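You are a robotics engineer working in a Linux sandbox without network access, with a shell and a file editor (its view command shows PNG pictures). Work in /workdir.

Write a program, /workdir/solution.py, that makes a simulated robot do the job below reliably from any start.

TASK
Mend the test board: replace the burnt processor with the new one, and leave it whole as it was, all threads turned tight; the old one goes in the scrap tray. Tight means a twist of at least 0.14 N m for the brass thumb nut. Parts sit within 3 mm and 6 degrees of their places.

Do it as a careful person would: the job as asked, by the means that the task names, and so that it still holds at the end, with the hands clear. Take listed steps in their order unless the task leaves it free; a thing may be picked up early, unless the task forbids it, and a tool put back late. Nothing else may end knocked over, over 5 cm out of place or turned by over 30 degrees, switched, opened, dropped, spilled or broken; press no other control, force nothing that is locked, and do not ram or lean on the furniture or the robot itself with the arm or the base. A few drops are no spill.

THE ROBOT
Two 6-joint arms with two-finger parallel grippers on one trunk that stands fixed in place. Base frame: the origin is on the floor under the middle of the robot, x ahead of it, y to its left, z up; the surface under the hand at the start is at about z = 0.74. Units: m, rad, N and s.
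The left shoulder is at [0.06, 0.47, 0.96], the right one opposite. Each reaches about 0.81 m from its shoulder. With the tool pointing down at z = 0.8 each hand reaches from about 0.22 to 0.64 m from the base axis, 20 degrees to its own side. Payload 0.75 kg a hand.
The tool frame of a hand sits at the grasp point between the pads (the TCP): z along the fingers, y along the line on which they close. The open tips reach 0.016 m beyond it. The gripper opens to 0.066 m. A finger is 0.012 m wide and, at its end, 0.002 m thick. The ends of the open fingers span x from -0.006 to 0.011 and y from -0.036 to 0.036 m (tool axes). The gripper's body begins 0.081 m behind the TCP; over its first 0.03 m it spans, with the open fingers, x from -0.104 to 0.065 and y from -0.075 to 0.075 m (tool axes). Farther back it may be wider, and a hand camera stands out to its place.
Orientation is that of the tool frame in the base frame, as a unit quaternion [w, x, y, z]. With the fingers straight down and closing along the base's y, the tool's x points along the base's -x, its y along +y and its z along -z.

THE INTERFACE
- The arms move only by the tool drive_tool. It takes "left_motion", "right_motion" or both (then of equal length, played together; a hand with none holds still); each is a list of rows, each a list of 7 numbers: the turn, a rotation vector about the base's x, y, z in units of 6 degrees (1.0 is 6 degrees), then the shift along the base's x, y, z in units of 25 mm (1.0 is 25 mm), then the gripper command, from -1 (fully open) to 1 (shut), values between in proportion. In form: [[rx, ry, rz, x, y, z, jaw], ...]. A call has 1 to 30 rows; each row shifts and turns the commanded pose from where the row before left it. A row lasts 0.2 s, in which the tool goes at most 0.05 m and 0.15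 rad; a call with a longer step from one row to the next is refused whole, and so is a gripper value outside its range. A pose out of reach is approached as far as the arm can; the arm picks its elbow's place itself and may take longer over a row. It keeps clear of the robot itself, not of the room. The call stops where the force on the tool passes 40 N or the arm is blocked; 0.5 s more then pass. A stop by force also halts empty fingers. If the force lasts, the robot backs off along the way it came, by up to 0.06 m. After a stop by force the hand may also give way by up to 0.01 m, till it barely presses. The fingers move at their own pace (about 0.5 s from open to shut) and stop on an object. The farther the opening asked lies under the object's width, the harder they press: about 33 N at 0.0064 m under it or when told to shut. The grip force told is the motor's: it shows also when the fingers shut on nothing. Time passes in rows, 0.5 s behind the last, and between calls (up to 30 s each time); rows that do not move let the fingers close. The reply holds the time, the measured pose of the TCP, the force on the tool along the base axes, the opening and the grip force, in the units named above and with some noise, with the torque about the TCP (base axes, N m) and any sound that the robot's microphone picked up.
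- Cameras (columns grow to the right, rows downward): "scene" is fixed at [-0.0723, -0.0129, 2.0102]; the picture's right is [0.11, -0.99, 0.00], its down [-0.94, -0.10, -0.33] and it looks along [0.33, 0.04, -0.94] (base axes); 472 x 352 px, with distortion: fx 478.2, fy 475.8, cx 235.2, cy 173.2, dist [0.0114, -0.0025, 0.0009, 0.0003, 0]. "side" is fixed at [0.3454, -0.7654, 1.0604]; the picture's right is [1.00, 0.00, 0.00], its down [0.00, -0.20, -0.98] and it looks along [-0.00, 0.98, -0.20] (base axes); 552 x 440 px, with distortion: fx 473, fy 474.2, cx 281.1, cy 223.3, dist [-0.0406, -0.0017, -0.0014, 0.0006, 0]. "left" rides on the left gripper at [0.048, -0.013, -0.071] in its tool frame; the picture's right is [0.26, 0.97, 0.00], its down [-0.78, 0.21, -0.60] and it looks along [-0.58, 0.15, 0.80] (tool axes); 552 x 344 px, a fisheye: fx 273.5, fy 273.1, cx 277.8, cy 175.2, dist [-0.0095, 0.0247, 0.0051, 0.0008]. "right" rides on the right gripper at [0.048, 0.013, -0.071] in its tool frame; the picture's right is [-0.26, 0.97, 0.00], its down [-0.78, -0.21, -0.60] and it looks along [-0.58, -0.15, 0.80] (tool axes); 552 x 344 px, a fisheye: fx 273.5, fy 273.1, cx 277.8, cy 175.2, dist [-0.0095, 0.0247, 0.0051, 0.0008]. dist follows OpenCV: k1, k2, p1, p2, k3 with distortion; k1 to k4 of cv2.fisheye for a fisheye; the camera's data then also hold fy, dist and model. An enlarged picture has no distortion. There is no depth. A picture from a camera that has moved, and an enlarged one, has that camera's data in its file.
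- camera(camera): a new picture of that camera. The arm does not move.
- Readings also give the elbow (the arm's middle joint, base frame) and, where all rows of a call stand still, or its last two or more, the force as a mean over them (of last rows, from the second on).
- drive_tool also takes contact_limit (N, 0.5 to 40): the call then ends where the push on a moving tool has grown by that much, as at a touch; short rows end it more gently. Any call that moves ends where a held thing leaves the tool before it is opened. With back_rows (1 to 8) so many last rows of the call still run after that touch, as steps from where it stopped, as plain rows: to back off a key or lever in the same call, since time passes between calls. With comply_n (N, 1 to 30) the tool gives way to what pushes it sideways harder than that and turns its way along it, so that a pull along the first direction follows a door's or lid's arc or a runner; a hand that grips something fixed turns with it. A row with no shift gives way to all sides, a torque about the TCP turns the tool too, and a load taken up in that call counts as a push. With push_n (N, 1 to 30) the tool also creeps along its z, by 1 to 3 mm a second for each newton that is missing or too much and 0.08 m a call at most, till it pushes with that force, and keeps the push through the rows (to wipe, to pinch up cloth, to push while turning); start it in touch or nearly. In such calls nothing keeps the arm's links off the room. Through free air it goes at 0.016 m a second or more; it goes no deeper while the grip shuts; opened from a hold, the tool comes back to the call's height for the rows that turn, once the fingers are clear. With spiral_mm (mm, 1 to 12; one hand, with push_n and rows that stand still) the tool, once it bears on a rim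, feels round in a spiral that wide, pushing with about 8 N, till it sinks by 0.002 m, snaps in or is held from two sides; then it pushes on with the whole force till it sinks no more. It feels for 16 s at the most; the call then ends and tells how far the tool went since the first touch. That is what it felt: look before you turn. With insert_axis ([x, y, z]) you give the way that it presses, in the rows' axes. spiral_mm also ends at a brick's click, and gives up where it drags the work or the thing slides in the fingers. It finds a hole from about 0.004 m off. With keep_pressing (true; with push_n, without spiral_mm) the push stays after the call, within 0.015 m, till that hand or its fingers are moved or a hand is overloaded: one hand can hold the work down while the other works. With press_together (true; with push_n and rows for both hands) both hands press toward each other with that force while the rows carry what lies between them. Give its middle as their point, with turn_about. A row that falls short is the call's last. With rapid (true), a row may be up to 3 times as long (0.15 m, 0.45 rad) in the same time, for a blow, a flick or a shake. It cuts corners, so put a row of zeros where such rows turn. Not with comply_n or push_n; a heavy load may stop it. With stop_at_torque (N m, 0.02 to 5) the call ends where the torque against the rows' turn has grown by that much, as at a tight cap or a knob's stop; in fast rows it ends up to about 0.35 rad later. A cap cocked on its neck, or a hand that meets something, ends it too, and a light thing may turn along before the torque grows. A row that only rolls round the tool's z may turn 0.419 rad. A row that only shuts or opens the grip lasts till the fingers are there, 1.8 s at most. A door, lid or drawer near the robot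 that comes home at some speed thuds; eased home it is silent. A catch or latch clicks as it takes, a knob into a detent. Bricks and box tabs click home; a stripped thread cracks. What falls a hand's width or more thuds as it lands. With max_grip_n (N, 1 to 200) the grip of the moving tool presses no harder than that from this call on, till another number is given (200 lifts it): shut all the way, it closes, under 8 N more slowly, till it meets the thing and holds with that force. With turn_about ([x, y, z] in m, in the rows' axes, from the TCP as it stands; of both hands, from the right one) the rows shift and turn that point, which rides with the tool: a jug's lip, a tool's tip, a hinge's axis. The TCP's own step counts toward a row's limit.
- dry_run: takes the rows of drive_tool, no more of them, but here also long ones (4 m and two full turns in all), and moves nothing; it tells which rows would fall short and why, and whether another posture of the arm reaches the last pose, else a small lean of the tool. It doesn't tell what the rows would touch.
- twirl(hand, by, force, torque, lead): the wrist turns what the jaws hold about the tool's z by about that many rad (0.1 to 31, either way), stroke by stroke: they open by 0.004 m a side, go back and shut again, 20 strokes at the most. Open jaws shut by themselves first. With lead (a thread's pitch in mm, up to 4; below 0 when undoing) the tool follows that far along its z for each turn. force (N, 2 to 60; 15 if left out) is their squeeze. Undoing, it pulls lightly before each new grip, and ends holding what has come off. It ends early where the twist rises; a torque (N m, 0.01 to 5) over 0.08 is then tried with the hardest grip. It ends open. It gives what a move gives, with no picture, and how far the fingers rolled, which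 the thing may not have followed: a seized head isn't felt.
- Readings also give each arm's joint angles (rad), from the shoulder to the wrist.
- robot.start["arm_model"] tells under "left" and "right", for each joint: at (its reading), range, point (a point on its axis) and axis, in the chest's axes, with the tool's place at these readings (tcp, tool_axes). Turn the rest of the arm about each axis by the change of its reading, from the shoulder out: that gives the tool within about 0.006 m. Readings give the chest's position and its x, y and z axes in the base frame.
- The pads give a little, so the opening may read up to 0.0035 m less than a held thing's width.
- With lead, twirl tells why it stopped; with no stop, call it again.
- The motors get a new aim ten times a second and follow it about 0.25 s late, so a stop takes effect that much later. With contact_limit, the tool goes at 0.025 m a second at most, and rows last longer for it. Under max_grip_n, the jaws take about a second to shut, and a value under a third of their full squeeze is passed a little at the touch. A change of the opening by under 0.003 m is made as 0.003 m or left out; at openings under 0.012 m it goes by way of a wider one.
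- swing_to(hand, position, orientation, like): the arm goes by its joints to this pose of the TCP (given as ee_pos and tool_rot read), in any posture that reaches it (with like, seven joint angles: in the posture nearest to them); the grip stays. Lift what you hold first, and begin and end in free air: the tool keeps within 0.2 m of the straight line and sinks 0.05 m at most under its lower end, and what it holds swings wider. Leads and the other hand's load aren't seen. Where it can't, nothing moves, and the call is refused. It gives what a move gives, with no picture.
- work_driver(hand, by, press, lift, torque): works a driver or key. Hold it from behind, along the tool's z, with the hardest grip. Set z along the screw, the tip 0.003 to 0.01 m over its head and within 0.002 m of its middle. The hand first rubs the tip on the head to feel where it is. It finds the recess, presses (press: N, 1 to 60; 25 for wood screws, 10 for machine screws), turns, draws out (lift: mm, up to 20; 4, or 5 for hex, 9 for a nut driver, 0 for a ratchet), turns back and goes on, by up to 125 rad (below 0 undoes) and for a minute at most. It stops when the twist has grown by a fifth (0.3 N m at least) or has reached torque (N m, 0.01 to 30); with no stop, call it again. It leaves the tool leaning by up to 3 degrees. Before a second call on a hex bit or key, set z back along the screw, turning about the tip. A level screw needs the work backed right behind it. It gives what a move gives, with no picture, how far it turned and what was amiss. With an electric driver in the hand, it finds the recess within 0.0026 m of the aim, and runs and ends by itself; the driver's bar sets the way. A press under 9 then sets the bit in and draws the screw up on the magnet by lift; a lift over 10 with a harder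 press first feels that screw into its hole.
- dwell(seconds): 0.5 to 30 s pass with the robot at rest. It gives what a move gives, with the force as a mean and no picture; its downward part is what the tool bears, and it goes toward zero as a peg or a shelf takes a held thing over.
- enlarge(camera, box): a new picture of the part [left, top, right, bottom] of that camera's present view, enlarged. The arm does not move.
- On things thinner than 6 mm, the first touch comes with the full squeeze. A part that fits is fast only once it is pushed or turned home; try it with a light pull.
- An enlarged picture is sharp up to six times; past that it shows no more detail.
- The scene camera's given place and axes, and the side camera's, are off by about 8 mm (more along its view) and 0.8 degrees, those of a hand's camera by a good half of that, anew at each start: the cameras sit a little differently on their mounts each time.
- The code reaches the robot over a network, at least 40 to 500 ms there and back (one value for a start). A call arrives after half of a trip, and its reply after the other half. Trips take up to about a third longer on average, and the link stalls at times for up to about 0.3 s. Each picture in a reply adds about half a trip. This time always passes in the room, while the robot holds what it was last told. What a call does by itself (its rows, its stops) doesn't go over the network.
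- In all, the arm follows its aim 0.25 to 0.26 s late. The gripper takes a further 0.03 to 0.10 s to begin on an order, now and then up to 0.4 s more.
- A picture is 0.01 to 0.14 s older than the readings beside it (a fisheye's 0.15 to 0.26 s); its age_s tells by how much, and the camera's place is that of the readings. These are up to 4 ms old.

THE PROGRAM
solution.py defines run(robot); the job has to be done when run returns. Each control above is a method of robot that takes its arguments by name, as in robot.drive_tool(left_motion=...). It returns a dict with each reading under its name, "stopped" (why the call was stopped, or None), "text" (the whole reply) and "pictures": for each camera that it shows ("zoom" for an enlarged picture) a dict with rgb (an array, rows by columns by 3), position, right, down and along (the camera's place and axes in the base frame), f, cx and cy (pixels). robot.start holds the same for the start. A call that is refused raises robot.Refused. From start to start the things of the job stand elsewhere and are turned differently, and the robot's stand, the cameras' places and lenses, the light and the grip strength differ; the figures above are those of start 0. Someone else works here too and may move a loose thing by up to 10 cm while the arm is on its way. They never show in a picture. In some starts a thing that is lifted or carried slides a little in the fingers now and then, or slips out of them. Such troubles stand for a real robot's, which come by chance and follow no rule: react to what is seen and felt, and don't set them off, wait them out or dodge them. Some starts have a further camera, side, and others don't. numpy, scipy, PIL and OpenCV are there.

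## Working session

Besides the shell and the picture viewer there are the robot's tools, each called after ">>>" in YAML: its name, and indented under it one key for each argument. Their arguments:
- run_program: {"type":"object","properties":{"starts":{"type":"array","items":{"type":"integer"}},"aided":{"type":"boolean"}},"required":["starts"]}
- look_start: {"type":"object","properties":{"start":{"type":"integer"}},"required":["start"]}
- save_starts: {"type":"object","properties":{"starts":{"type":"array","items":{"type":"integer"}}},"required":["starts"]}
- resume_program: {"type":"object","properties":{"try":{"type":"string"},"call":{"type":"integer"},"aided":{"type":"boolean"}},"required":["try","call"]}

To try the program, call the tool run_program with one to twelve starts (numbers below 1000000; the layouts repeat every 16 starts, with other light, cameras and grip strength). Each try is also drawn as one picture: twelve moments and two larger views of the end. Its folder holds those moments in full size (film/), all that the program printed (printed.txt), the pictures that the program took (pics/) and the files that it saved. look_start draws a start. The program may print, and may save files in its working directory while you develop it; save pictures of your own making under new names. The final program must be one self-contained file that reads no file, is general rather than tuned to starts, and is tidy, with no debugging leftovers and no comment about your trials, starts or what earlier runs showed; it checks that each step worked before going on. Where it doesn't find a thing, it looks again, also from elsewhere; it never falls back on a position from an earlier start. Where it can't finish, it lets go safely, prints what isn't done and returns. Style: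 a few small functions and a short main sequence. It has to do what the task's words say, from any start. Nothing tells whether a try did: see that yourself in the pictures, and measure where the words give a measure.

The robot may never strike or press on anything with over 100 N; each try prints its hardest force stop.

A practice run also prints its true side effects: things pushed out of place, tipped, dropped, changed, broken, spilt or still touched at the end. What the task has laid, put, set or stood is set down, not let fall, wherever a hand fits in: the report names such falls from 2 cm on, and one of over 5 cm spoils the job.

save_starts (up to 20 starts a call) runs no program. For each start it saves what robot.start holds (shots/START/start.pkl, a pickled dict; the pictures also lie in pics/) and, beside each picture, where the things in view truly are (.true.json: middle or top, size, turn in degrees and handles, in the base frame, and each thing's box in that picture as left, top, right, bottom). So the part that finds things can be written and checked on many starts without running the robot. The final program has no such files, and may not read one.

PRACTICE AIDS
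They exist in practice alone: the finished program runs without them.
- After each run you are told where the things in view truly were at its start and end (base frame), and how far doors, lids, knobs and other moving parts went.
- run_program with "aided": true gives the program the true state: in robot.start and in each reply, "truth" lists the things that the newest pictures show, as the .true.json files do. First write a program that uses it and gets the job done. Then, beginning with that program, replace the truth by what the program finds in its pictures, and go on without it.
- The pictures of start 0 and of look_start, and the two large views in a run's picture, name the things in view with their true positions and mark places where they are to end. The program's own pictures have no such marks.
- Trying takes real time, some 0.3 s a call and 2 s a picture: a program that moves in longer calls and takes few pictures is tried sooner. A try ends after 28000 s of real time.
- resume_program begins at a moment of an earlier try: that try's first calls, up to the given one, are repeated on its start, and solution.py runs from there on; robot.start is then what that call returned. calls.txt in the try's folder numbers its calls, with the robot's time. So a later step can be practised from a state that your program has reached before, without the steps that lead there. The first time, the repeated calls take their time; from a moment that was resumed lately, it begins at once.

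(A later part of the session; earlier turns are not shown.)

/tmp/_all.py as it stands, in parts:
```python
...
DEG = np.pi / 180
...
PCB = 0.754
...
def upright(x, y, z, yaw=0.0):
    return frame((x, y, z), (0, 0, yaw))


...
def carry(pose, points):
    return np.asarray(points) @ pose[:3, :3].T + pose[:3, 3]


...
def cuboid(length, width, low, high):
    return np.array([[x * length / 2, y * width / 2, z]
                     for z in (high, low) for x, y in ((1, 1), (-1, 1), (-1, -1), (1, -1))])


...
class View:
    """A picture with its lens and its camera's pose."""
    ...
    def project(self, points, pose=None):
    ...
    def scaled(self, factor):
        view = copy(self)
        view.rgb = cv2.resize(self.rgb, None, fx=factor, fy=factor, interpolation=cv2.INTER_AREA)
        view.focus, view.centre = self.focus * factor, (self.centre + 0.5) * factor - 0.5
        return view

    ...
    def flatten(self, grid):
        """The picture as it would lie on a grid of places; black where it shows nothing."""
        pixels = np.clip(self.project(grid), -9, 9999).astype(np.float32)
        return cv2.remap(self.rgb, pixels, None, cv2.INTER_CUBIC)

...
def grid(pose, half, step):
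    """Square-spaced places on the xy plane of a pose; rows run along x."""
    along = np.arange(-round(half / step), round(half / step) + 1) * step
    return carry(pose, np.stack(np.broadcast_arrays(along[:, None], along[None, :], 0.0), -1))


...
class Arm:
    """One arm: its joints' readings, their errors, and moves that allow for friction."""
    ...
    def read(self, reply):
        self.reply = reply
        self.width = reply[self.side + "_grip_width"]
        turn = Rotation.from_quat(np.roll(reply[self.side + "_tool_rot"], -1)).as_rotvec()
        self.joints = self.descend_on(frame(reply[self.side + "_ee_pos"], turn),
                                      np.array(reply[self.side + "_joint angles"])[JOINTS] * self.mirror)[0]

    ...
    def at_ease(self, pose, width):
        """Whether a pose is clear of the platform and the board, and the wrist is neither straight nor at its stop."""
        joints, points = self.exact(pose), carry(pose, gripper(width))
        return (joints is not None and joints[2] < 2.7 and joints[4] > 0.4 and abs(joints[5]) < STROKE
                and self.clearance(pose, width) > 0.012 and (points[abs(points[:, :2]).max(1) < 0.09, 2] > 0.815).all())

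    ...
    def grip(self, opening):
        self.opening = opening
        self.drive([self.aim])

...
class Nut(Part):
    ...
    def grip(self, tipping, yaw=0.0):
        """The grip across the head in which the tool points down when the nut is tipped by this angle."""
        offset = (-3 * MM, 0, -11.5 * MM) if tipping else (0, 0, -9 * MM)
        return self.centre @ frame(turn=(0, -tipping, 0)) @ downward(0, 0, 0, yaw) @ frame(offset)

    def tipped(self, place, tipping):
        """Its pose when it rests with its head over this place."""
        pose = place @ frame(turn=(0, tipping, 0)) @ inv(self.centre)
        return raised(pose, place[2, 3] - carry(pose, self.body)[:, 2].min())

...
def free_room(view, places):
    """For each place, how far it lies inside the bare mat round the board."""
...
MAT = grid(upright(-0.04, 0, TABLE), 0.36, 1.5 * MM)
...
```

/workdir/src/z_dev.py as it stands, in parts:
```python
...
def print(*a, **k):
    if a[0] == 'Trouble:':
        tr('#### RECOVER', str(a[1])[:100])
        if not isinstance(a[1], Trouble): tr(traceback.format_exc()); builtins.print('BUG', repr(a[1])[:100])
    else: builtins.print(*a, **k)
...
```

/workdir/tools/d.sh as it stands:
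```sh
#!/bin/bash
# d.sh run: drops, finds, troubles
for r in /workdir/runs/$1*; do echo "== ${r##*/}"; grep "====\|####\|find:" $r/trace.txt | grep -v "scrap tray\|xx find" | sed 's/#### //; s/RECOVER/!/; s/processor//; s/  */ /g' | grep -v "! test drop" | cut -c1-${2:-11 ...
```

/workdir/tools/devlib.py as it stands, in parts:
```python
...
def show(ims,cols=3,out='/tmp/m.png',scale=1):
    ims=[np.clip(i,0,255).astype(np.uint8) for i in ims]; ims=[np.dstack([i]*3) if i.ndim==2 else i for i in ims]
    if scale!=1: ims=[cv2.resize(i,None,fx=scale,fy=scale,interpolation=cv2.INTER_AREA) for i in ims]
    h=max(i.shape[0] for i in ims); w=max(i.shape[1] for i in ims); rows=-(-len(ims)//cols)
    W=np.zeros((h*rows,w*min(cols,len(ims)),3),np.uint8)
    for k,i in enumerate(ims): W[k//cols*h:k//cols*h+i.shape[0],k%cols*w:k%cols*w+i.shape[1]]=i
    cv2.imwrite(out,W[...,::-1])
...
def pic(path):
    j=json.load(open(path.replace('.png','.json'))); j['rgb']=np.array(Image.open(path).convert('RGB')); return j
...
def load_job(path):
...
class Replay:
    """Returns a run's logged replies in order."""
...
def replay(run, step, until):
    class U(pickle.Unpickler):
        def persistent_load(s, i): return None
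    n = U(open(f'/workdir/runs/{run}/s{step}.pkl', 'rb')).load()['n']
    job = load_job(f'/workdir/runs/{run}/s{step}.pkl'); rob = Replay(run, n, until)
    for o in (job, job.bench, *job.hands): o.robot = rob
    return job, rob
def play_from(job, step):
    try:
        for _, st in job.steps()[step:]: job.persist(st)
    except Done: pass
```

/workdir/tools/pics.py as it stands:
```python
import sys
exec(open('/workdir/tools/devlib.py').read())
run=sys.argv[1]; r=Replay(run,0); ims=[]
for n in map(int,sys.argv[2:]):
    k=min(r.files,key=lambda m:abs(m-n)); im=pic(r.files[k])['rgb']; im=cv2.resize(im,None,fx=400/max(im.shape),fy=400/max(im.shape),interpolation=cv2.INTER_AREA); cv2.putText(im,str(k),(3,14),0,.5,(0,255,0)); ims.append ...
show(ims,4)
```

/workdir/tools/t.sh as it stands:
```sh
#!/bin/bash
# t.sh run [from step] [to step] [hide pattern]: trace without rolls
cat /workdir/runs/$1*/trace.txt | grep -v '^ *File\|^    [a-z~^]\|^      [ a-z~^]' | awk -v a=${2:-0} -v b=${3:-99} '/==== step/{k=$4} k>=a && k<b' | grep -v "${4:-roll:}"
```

```bash
cd /workdir && tools/t.sh 050_start36 8 9 | cut -c1-200 | head -24; tools/t.sh 050_start13 11 12 xxxx| cut -c1-150 | head -50
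```

```text
 751 ==== step 8
 755 find: right nut [-122.6 -121.1    0.6] y5.6 t0.0 T:(0,60,38 y232 t0) (-123,-120,0 y168 t0)
 756 find: right nut [-122.6 -121.1    0.6] y5.6 t0.0 T:(0,60,38 y232 t0) (-123,-120,0 y168 t0)
 762 fit: right nut [-123.6 -120.9    0.6] y6.5 t0.7 d[-1.   1.4 -0. ] m0.88 T:(0,60,38 y232 t0) (-123,-120,0 y168 t0)
 768 fit: right nut [-123.7 -120.6    1.1] y6.6 t0.6 d[-0.1  0.3  0.5] m0.94 T:(0,60,38 y232 t0) (-123,-120,0 y168 t0)
 779 trim: 11 calls, miss [ 0.5 -0.2  1.7]
 790 sink: 0.5,-0.1,20.0 0.1,0.9,17.5 -0.3,1.6,14.1 -0.7,1.4,10.7 0.1,-0.3,8.9 0.4,-1.2,8.2 0.1,-0.2,4.0 -0.2,-1.0,2.4 0.3,-1.4,2.5 1.1,-1.9,2.2 0.6,-1.4,0.5 F3.2
 790 lower: l [-123.1 -122.    25.1] y-83.4 t179.4 F[-1.7  2.1  3.2] w34.1 g0.0 off [ 0.6 -1.4  0.5]
 791 close_on: l [-123.5 -121.    23.5] y-83.5 t178.9 F[-6.7 12.9  4.1] w20.2 g33.6
 792    !! [drive_tool] stopped in row 8 (left hand): the held thing left the tool; the commanded pose is now the 
 793    xx drive: stopped in row 8 (left hand): the held thing left the tool; the commanded pose is now the measured one
 793 #### RECOVER stopped in row 8 (left hand): the held thing left the tool; the commanded pose is now the measured o
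 801 find: right nut [-116.5 -119.6   10.8] y-13.4 t90.0 T:(0,60,38 y232 t0) (-105,-122,-1 y169 t90)
 802    xx turning_place: there is no room to turn the right nut over
 802 #### RECOVER there is no room to turn the right nut over
 803 find: right nut [-116.5 -119.7   10.8] y-13.4 t90.0 T:(0,60,38 y232 t0) (-105,-122,-1 y169 t90)
 804    xx turning_place: there is no room to turn the right nut over
 804 #### RECOVER there is no room to turn the right nut over
 805 find: right nut [-116.5 -119.6   10.8] y-13.4 t90.0 T:(0,60,38 y232 t0) (-105,-122,-1 y169 t90)
 806    xx turning_place: there is no room to turn the right nut over
 806 #### RECOVER there is no room to turn the right nut over
 807 find: right nut [-116.5 -119.7   10.8] y-13.4 t90.0 T:(0,60,38 y232 t0) (-105,-122,-1 y169 t90)
 808    xx turning_place: there is no room to turn the right nut over
 808 #### RECOVER there is no room to turn the right nut over
 943 ==== step 11
 950 fit: right nut [ -0.5 -60.8  38.2] y1.0 t0.5 d[ 1.  -0.9  0.4] m0.90 T:(0,60,38 y106 t0) (0,-60,37 y29 t0)
 956 fit: right nut [ -0.1 -60.7  38.4] y0.9 t0.3 d[0.4 0.1 0.3] m0.97 T:(0,60,38 y106 t0) (0,-60,37 y29 t0)
 968 sink: 0.5,-0.3,16.0 -0.4,0.4,14.5 -0.3,0.5,11.6 -0.0,0.7,9.8 -0.3,0.6,7.0 -0.6,0.6,4.7 -0.0,-1.6,3.4 -0.6,-1.1,1.7 -0.9,1.7,-2.1 F2.0
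 968 lower: l [ -1.  -58.6  59.8] y116.6 t179.5 F[-3.7  4.1  2. ] w34.2 g0.0 off [-0.9  1.7 -2.1]
 975 fit: right nut [ -0.3 -60.4  37.8] y-0.1 t0.7 d[-0.3 -0.4 -0.7] m0.94 T:(0,60,38 y106 t0) (0,-60,37 y29 t0)
 979 close_on: l [  0.5 -60.7  59.9] y116.6 t179.2 F[ 3.  -3.7  2.3] w20.6 g33.3
 979 regrip: z38.17
 980 roll: q2.61 lag 35 T0.31 z59.8 w20.2
 981 roll: q2.28 lag 22 T0.18 z60.2 w19.9
 982 roll: q1.95 lag 15 T0.18 z60.2 w18.5
 983    !! [drive_tool] stopped in row 2 (left hand): the held thing left the tool; the commanded pose is now the 
 984    xx drive: stopped in row 2 (left hand): the held thing left the tool; the commanded pose is now the measured one
 984    xx roll: stopped in row 2 (left hand): the held thing left the tool; the commanded pose is now the measured one
 984 #### RECOVER stopped in row 2 (left hand): the held thing left the tool; the commanded pose is now the measured o
 994 fit: right nut [ -0.5 -60.5  37.7] y-0.9 t0.3 d[ 0.8 -0.6 -0.2] m0.91 T:(0,60,38 y106 t0) (0,-60,37 y27 t0)
1000 fit: right nut [ -0.2 -60.7  38.3] y-0.8 t0.4 d[ 0.3 -0.1  0.6] m0.97 T:(0,60,38 y106 t0) (0,-60,37 y27 t0)
1013 sink: -0.0,0.1,16.7 -0.1,0.2,14.5 -0.0,0.1,12.5 0.2,-0.1,10.5 0.3,0.1,9.1 0.1,-0.0,7.1 0.2,-0.3,5.1 -0.1,0.2,3.3 -0.1,-0.1,0.5 F3.5
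1013 lower: l [ -0.1 -60.5  62.3] y116.8 t178.8 F[-0.5  0.   3.5] w34.0 g0.0 off [-0.1 -0.1  0.5]
1020 fit: right nut [ -0.2 -60.4  37.9] y-0.0 t0.7 d[-0.2 -0.4 -0.4] m0.92 T:(0,60,38 y106 t0) (0,-60,37 y27 t0)
1024 close_on: l [ -0.2 -60.6  61.8] y116.8 t179.0 F[ 3.8 -3.9  1. ] w20.6 g32.8
1024 regrip: z38.15
1025 roll: q2.62 lag 38 T0.28 z61.7 w20.2
1026 roll: q2.29 lag 31 T0.23 z61.8 w20.6
1032 fit: right nut [ -0.2 -60.3  37.9] y0.0 t0.6 d[-0.2 -0.3 -0.2] m0.94 T:(0,60,38 y106 t0) (0,-60,37 y24 t0)
1033 close_on: l [ -0.4 -59.8  61.5] y116.7 t178.9 F[ 1.1 -0.2  0.7] w20.6 g32.8
1033 regrip: z37.97
1034 roll: q2.60 lag 23 T0.27 z61.5 w20.2
1035 roll: q2.29 lag 37 T0.34 z61.5 w20.6
1041 fit: right nut [ -0.2 -60.4  38. ] y0.1 t0.8 d[-0.2 -0.4  0.1] m0.90 T:(0,60,38 y106 t0) (0,-60,37 y23 t0)
1042 close_on: l [ -0.2 -60.1  61.4] y116.7 t178.9 F[-0.2 -0.7  1.1] w20.6 g33.0
1042 regrip: z37.90
1043 roll: q2.60 lag 21 T0.2 z61.3 w20.2
1044 roll: q2.29 lag 33 T0.31 z61.3 w20.6
1045 roll: q1.97 lag 41 T0.32 z61.4 w20.2
1051 fit: right nut [ -0.2 -60.3  37.9] y-0.0 t0.6 d[-0.2 -0.3  0.2] m0.91 T:(0,60,38 y106 t0) (0,-60,37 y20 t0)
1054 close_on: l [ -0.1 -61.   61.2] y117.1 t178.8 F[-3.9  2.6  0.9] w20.4 g33.2
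1054 regrip: z37.81
1055 roll: q2.60 lag 19 T0.21 z61.3 w20.2
1056 roll: q2.29 lag 38 T0.3 z61.2 w20.6
1057 roll: q1.96 lag 27 T0.2 z61.2 w20.2
1058 roll: q1.64 lag 29 T0.29 z61.2 w20.6
1059 roll: q1.33 lag 44 T0.36 z61.2 w20.2
1065 fit: right nut [ -0.3 -60.3  37.8] y-0.1 t0.7 d[-0.3 -0.3  0.3] m0.91 T:(0,60,38 y106 t0) (0,-60,37 y15 t0)
1066 close_on: l [ -0.4 -60.2  61. ] y116.7 t178.8 F[ 0.4 -1.3  1.2] w20.2 g33.6
1066 regrip: z37.65
1067 roll: q2.61 lag 28 T0.29 z61.0 w20.6
1068 roll: q2.31 lag 54 T0.39 z61.1 w20.2
1073 fit: right nut [ -0.5 -60.2  37.9] y0.0 t0.7 d[-0.5 -0.2 -0.1] m0.98 T:(0,60,38 y106 t0) (0,-60,37 y12 t0)
```

View /tmp/m.png

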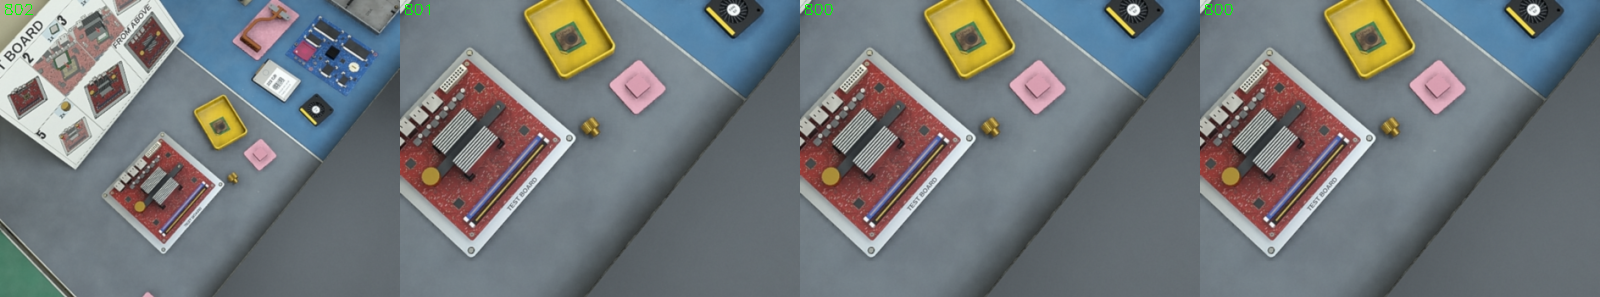

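```bash
cd /workdir && cat > /tmp/t.py <<'EOF'
exec(open('/workdir/tools/devlib.py').read())
job=load_job('runs/050_start36/s8.pkl'); r=Replay('050_start36',0)
v=View(pic(r.files[802]),job.bench.gain); v.pose=job.bench.shift@v.pose
room=np.where(MAT[...,0]<0.1,free_room(v,MAT),0)
hand=job.hands[0]; nut=job.nuts[1]
print(hand.error[:6]/DEG, carry(job.bench.base,hand.points[0]))
im=v.flatten(MAT).copy(); im[room>0.025]*=(1,1.4,1)
mat = cv2.convexHull(MAT[room > 0][:, :2].astype(np.float32))
import collections; c=collections.Counter()
for spot in MAT[::14, ::14][room[::14, ::14] > 0.025]:
    best=0
    for yaw in np.arange(0, 360, 15) * DEG:
        place = upright(*spot, yaw)
        ends = carry(place, [[0.15, 0, 0], [-0.11, 0, 0]])[:, :2].tolist()
        if all(cv2.pointPolygonTest(mat, end, False) > 0 for end in ends):
            n=sum(hand.at_ease(nut.tipped(place, tipping) @ nut.grip(53 * DEG), nut.opening) for tipping in np.radians([90, 6, 70, 45, 25]))
            best=max(best,n+1)
    p=((spot-MAT[0,0])[:2]/0.0015).astype(int); cv2.putText(im,str(best-1),(p[1]-3,p[0]+3),0,.35,(255,255,0))
show([im[::-1,::-1] if 0 else im],1,scale=2)
EOF
python3 /tmp/t.py
```

```text
[-0.07 -0.46  0.16  0.3  -1.76 -2.27] [-0.36  0.36  0.91]
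```

View /tmp/m.png

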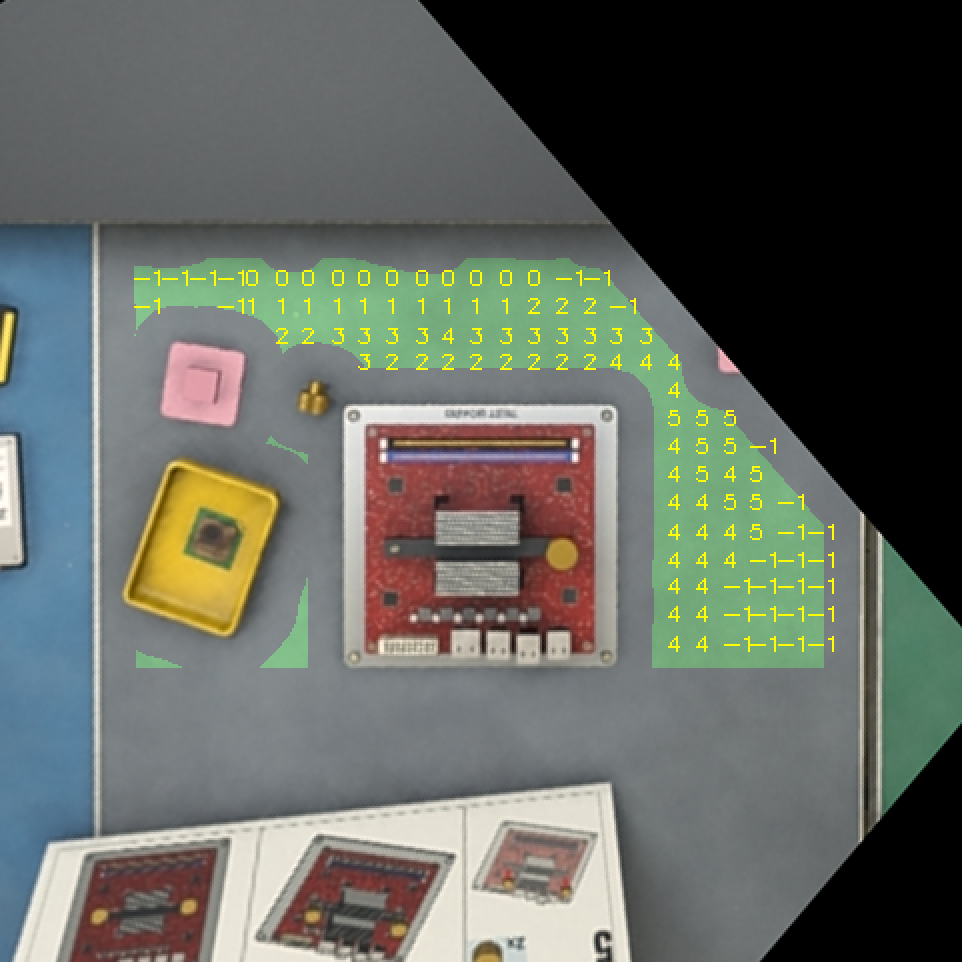

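```bash
cd /workdir && tools/d.sh 048 150 | head -60
```

```text
== 048_start8
 552 ==== step 7
 556 find: left nut [-118. 138.7 0.9] y0.1 t0.0 T:(-119,138,0 y147 t0) (-151,107,0 y163 t0)
 557 find: left nut [-117.8 138.7 0.9] y0.1 t0.0 T:(-119,138,0 y147 t0) (-151,107,0 y163 t0)
 591 DROP at -28,-60 T:(4,-131,-5 y65 t90) (-151,107,0 y163 t0)
 602 find: left nut [ -1.1 -142. 10.8] y94.2 t90.0 T:(4,-131,-5 y65 t90) (-151,107,0 y163 t0)
 637 ! the left nut is not at its last place
 644 find: left nut [ -1.1 -142. 10.8] y94.2 t90.0 T:(4,-131,-5 y65 t90) (-151,107,0 y163 t0)
 660 ! the left nut is not at its last place
 667 find: left nut [ -1.1 -141.7 10.8] y94.2 t90.0 T:(4,-131,-5 y65 t90) (-151,107,0 y163 t0)
 679 ! the left nut is not as it should be
 686 find: left nut [ -1.1 -142. 10.8] y94.2 t90.0 T:(4,-131,-5 y65 t90) (-151,107,0 y163 t0)
 715 ! something is in the way at the left nut
 727 find: left nut [ -2.7 -141.5 10.8] y85.4 t90.0 T:(4,-131,-5 y69 t90) (-151,107,0 y163 t0)
 762 ! something is in the way at the left nut
 775 find: left nut [ -1.6 -141.2 10.8] y90.6 t90.0 T:(4,-130,-5 y72 t90) (-151,107,0 y163 t0)
 802 ! something is in the way at the left nut
 814 find: left nut [ -1.3 -141.2 10.8] y92.1 t90.0 T:(4,-130,-5 y72 t90) (-151,107,0 y163 t0)
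 826 ! the left nut is not as it should be
 833 find: left nut [ -1.3 -141.2 10.8] y92.1 t90.0 T:(4,-130,-5 y72 t90) (-151,107,0 y163 t0)
 845 ! the left nut is not as it should be
 852 find: left nut [ -1.3 -141.2 10.8] y92.1 t90.0 T:(4,-130,-5 y72 t90) (-151,107,0 y163 t0)
 864 ! the left nut is not as it should be
 871 find: left nut [ -1.3 -141.2 10.8] y92.1 t90.0 T:(4,-130,-5 y72 t90) (-151,107,0 y163 t0)
 911 ! the fingers missed the left nut
 923 find: left nut [ 1.2 -142.4 10.8] y111.8 t90.0 T:(0,-134,-4 y80 t90) (-151,107,0 y163 t0)
 939 ! the left nut is not at its last place
 946 find: left nut [ -1.5 -119.4 10.8] y-98.2 t90.0 T:(0,-134,-4 y80 t90) (-151,107,0 y163 t0)
 962 ! the left nut is not at its last place
 969 find: left nut [ -1.5 -119.4 10.8] y-98.2 t90.0 T:(0,-134,-4 y80 t90) (-151,107,0 y163 t0)
 985 ! the left nut is not at its last place
```

```bash
cd /workdir && python3 tools/pics.py 048_start8 602 620 628 636 678 695 702 825
```

```text
(no output)
```

View /tmp/m.png

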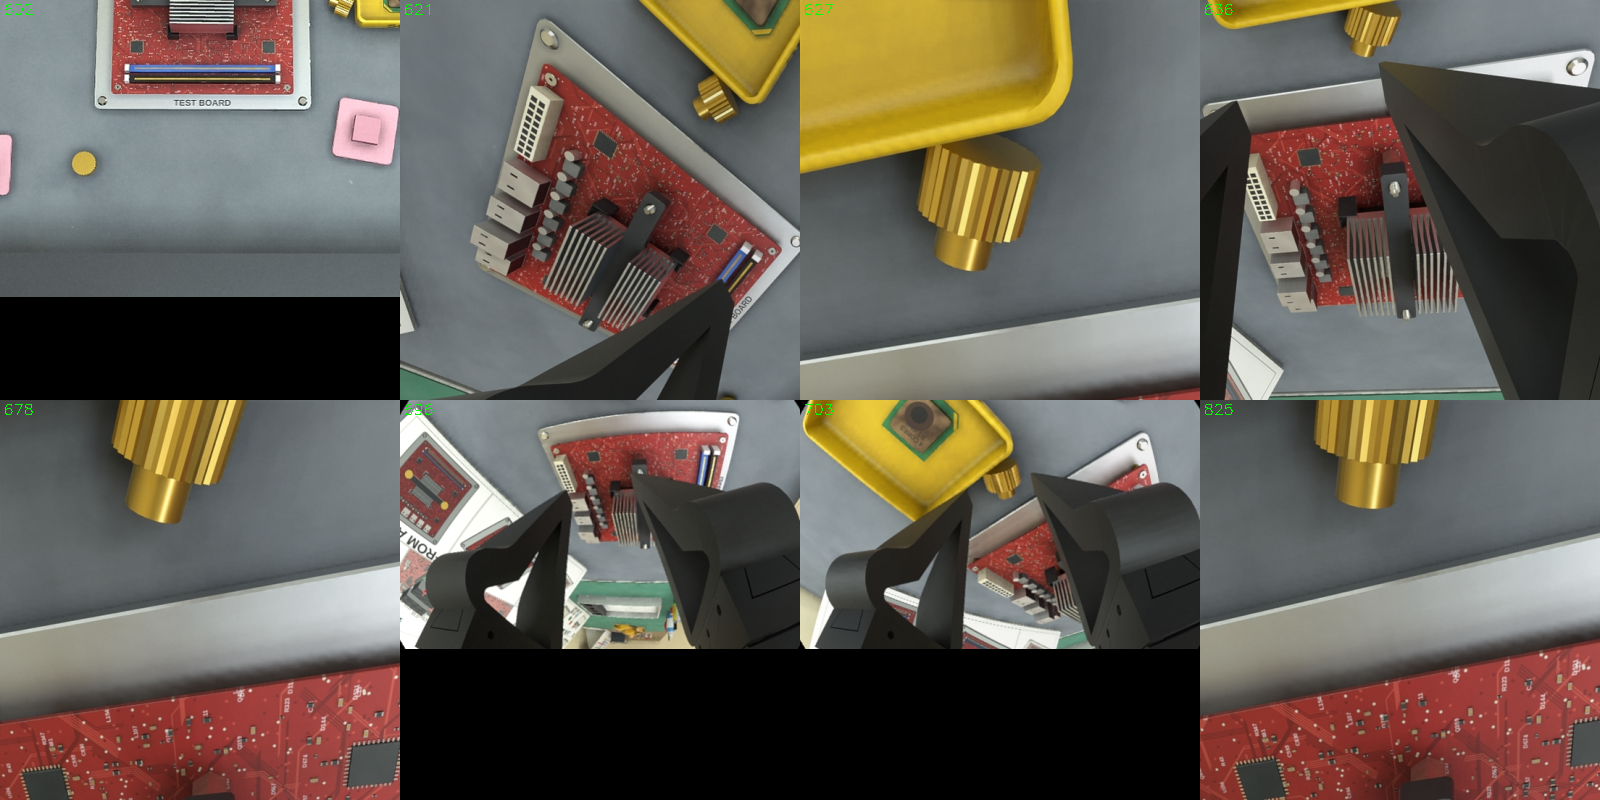

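```bash
cd /workdir && cat > /tmp/t.py <<'EOF'
exec(open('/workdir/tools/devlib.py').read())
V=pickle.load(open('runs/050_start33/views.pkl','rb'))
r=Replay('050_start33',0)
job,rob=replay('050_start33',5,430)
views=[]
_s=Arm.snap
def snap(s,box=None):
    v=_s(s,box); views.append((rob.n,v)); return v
Arm.snap=snap
rob.until=480
play_from(job,5)
print([(n,v.model) for n,v in views])
F=[carry(upright(x,y,0),cuboid(l,w,PCB,t)) for x,y,l,w,t in [(-.067,0,.019,.148,.762),(.056,0,.014,.1,.764),(.078,0,.026,.156,.771),*[(a,b,.014,.014,.775) for a in(-.03,.03) for b in(-.03,.03)],(0,.06,.006,.006,.784),(0,-.06,.006,.006,.784)]]
ims=[]
for n,v in views:
    if v.model or v.focus[0]<900:
        v=v.scaled(1.8); im=v.rgb.clip(0,255).astype(np.uint8).copy()
        for c in F:
            p=v.project(c); 
            cv2.polylines(im,[np.rint(p[:4]).astype(np.int32)],True,(0,255,0),1)
        ims.append(im)
show(ims[-2:]+[job.bench.overview.flatten(grid(upright(0,0,PCB),.11,.0004))],2)
EOF
python3 /tmp/t.py
```

```text
[(429, None), (430, None), (431, None), (436, None), (437, None), (452, None), (456, 'fisheye'), (457, None), (460, 'fisheye'), (461, None), (477, 'fisheye'), (478, None)]
```

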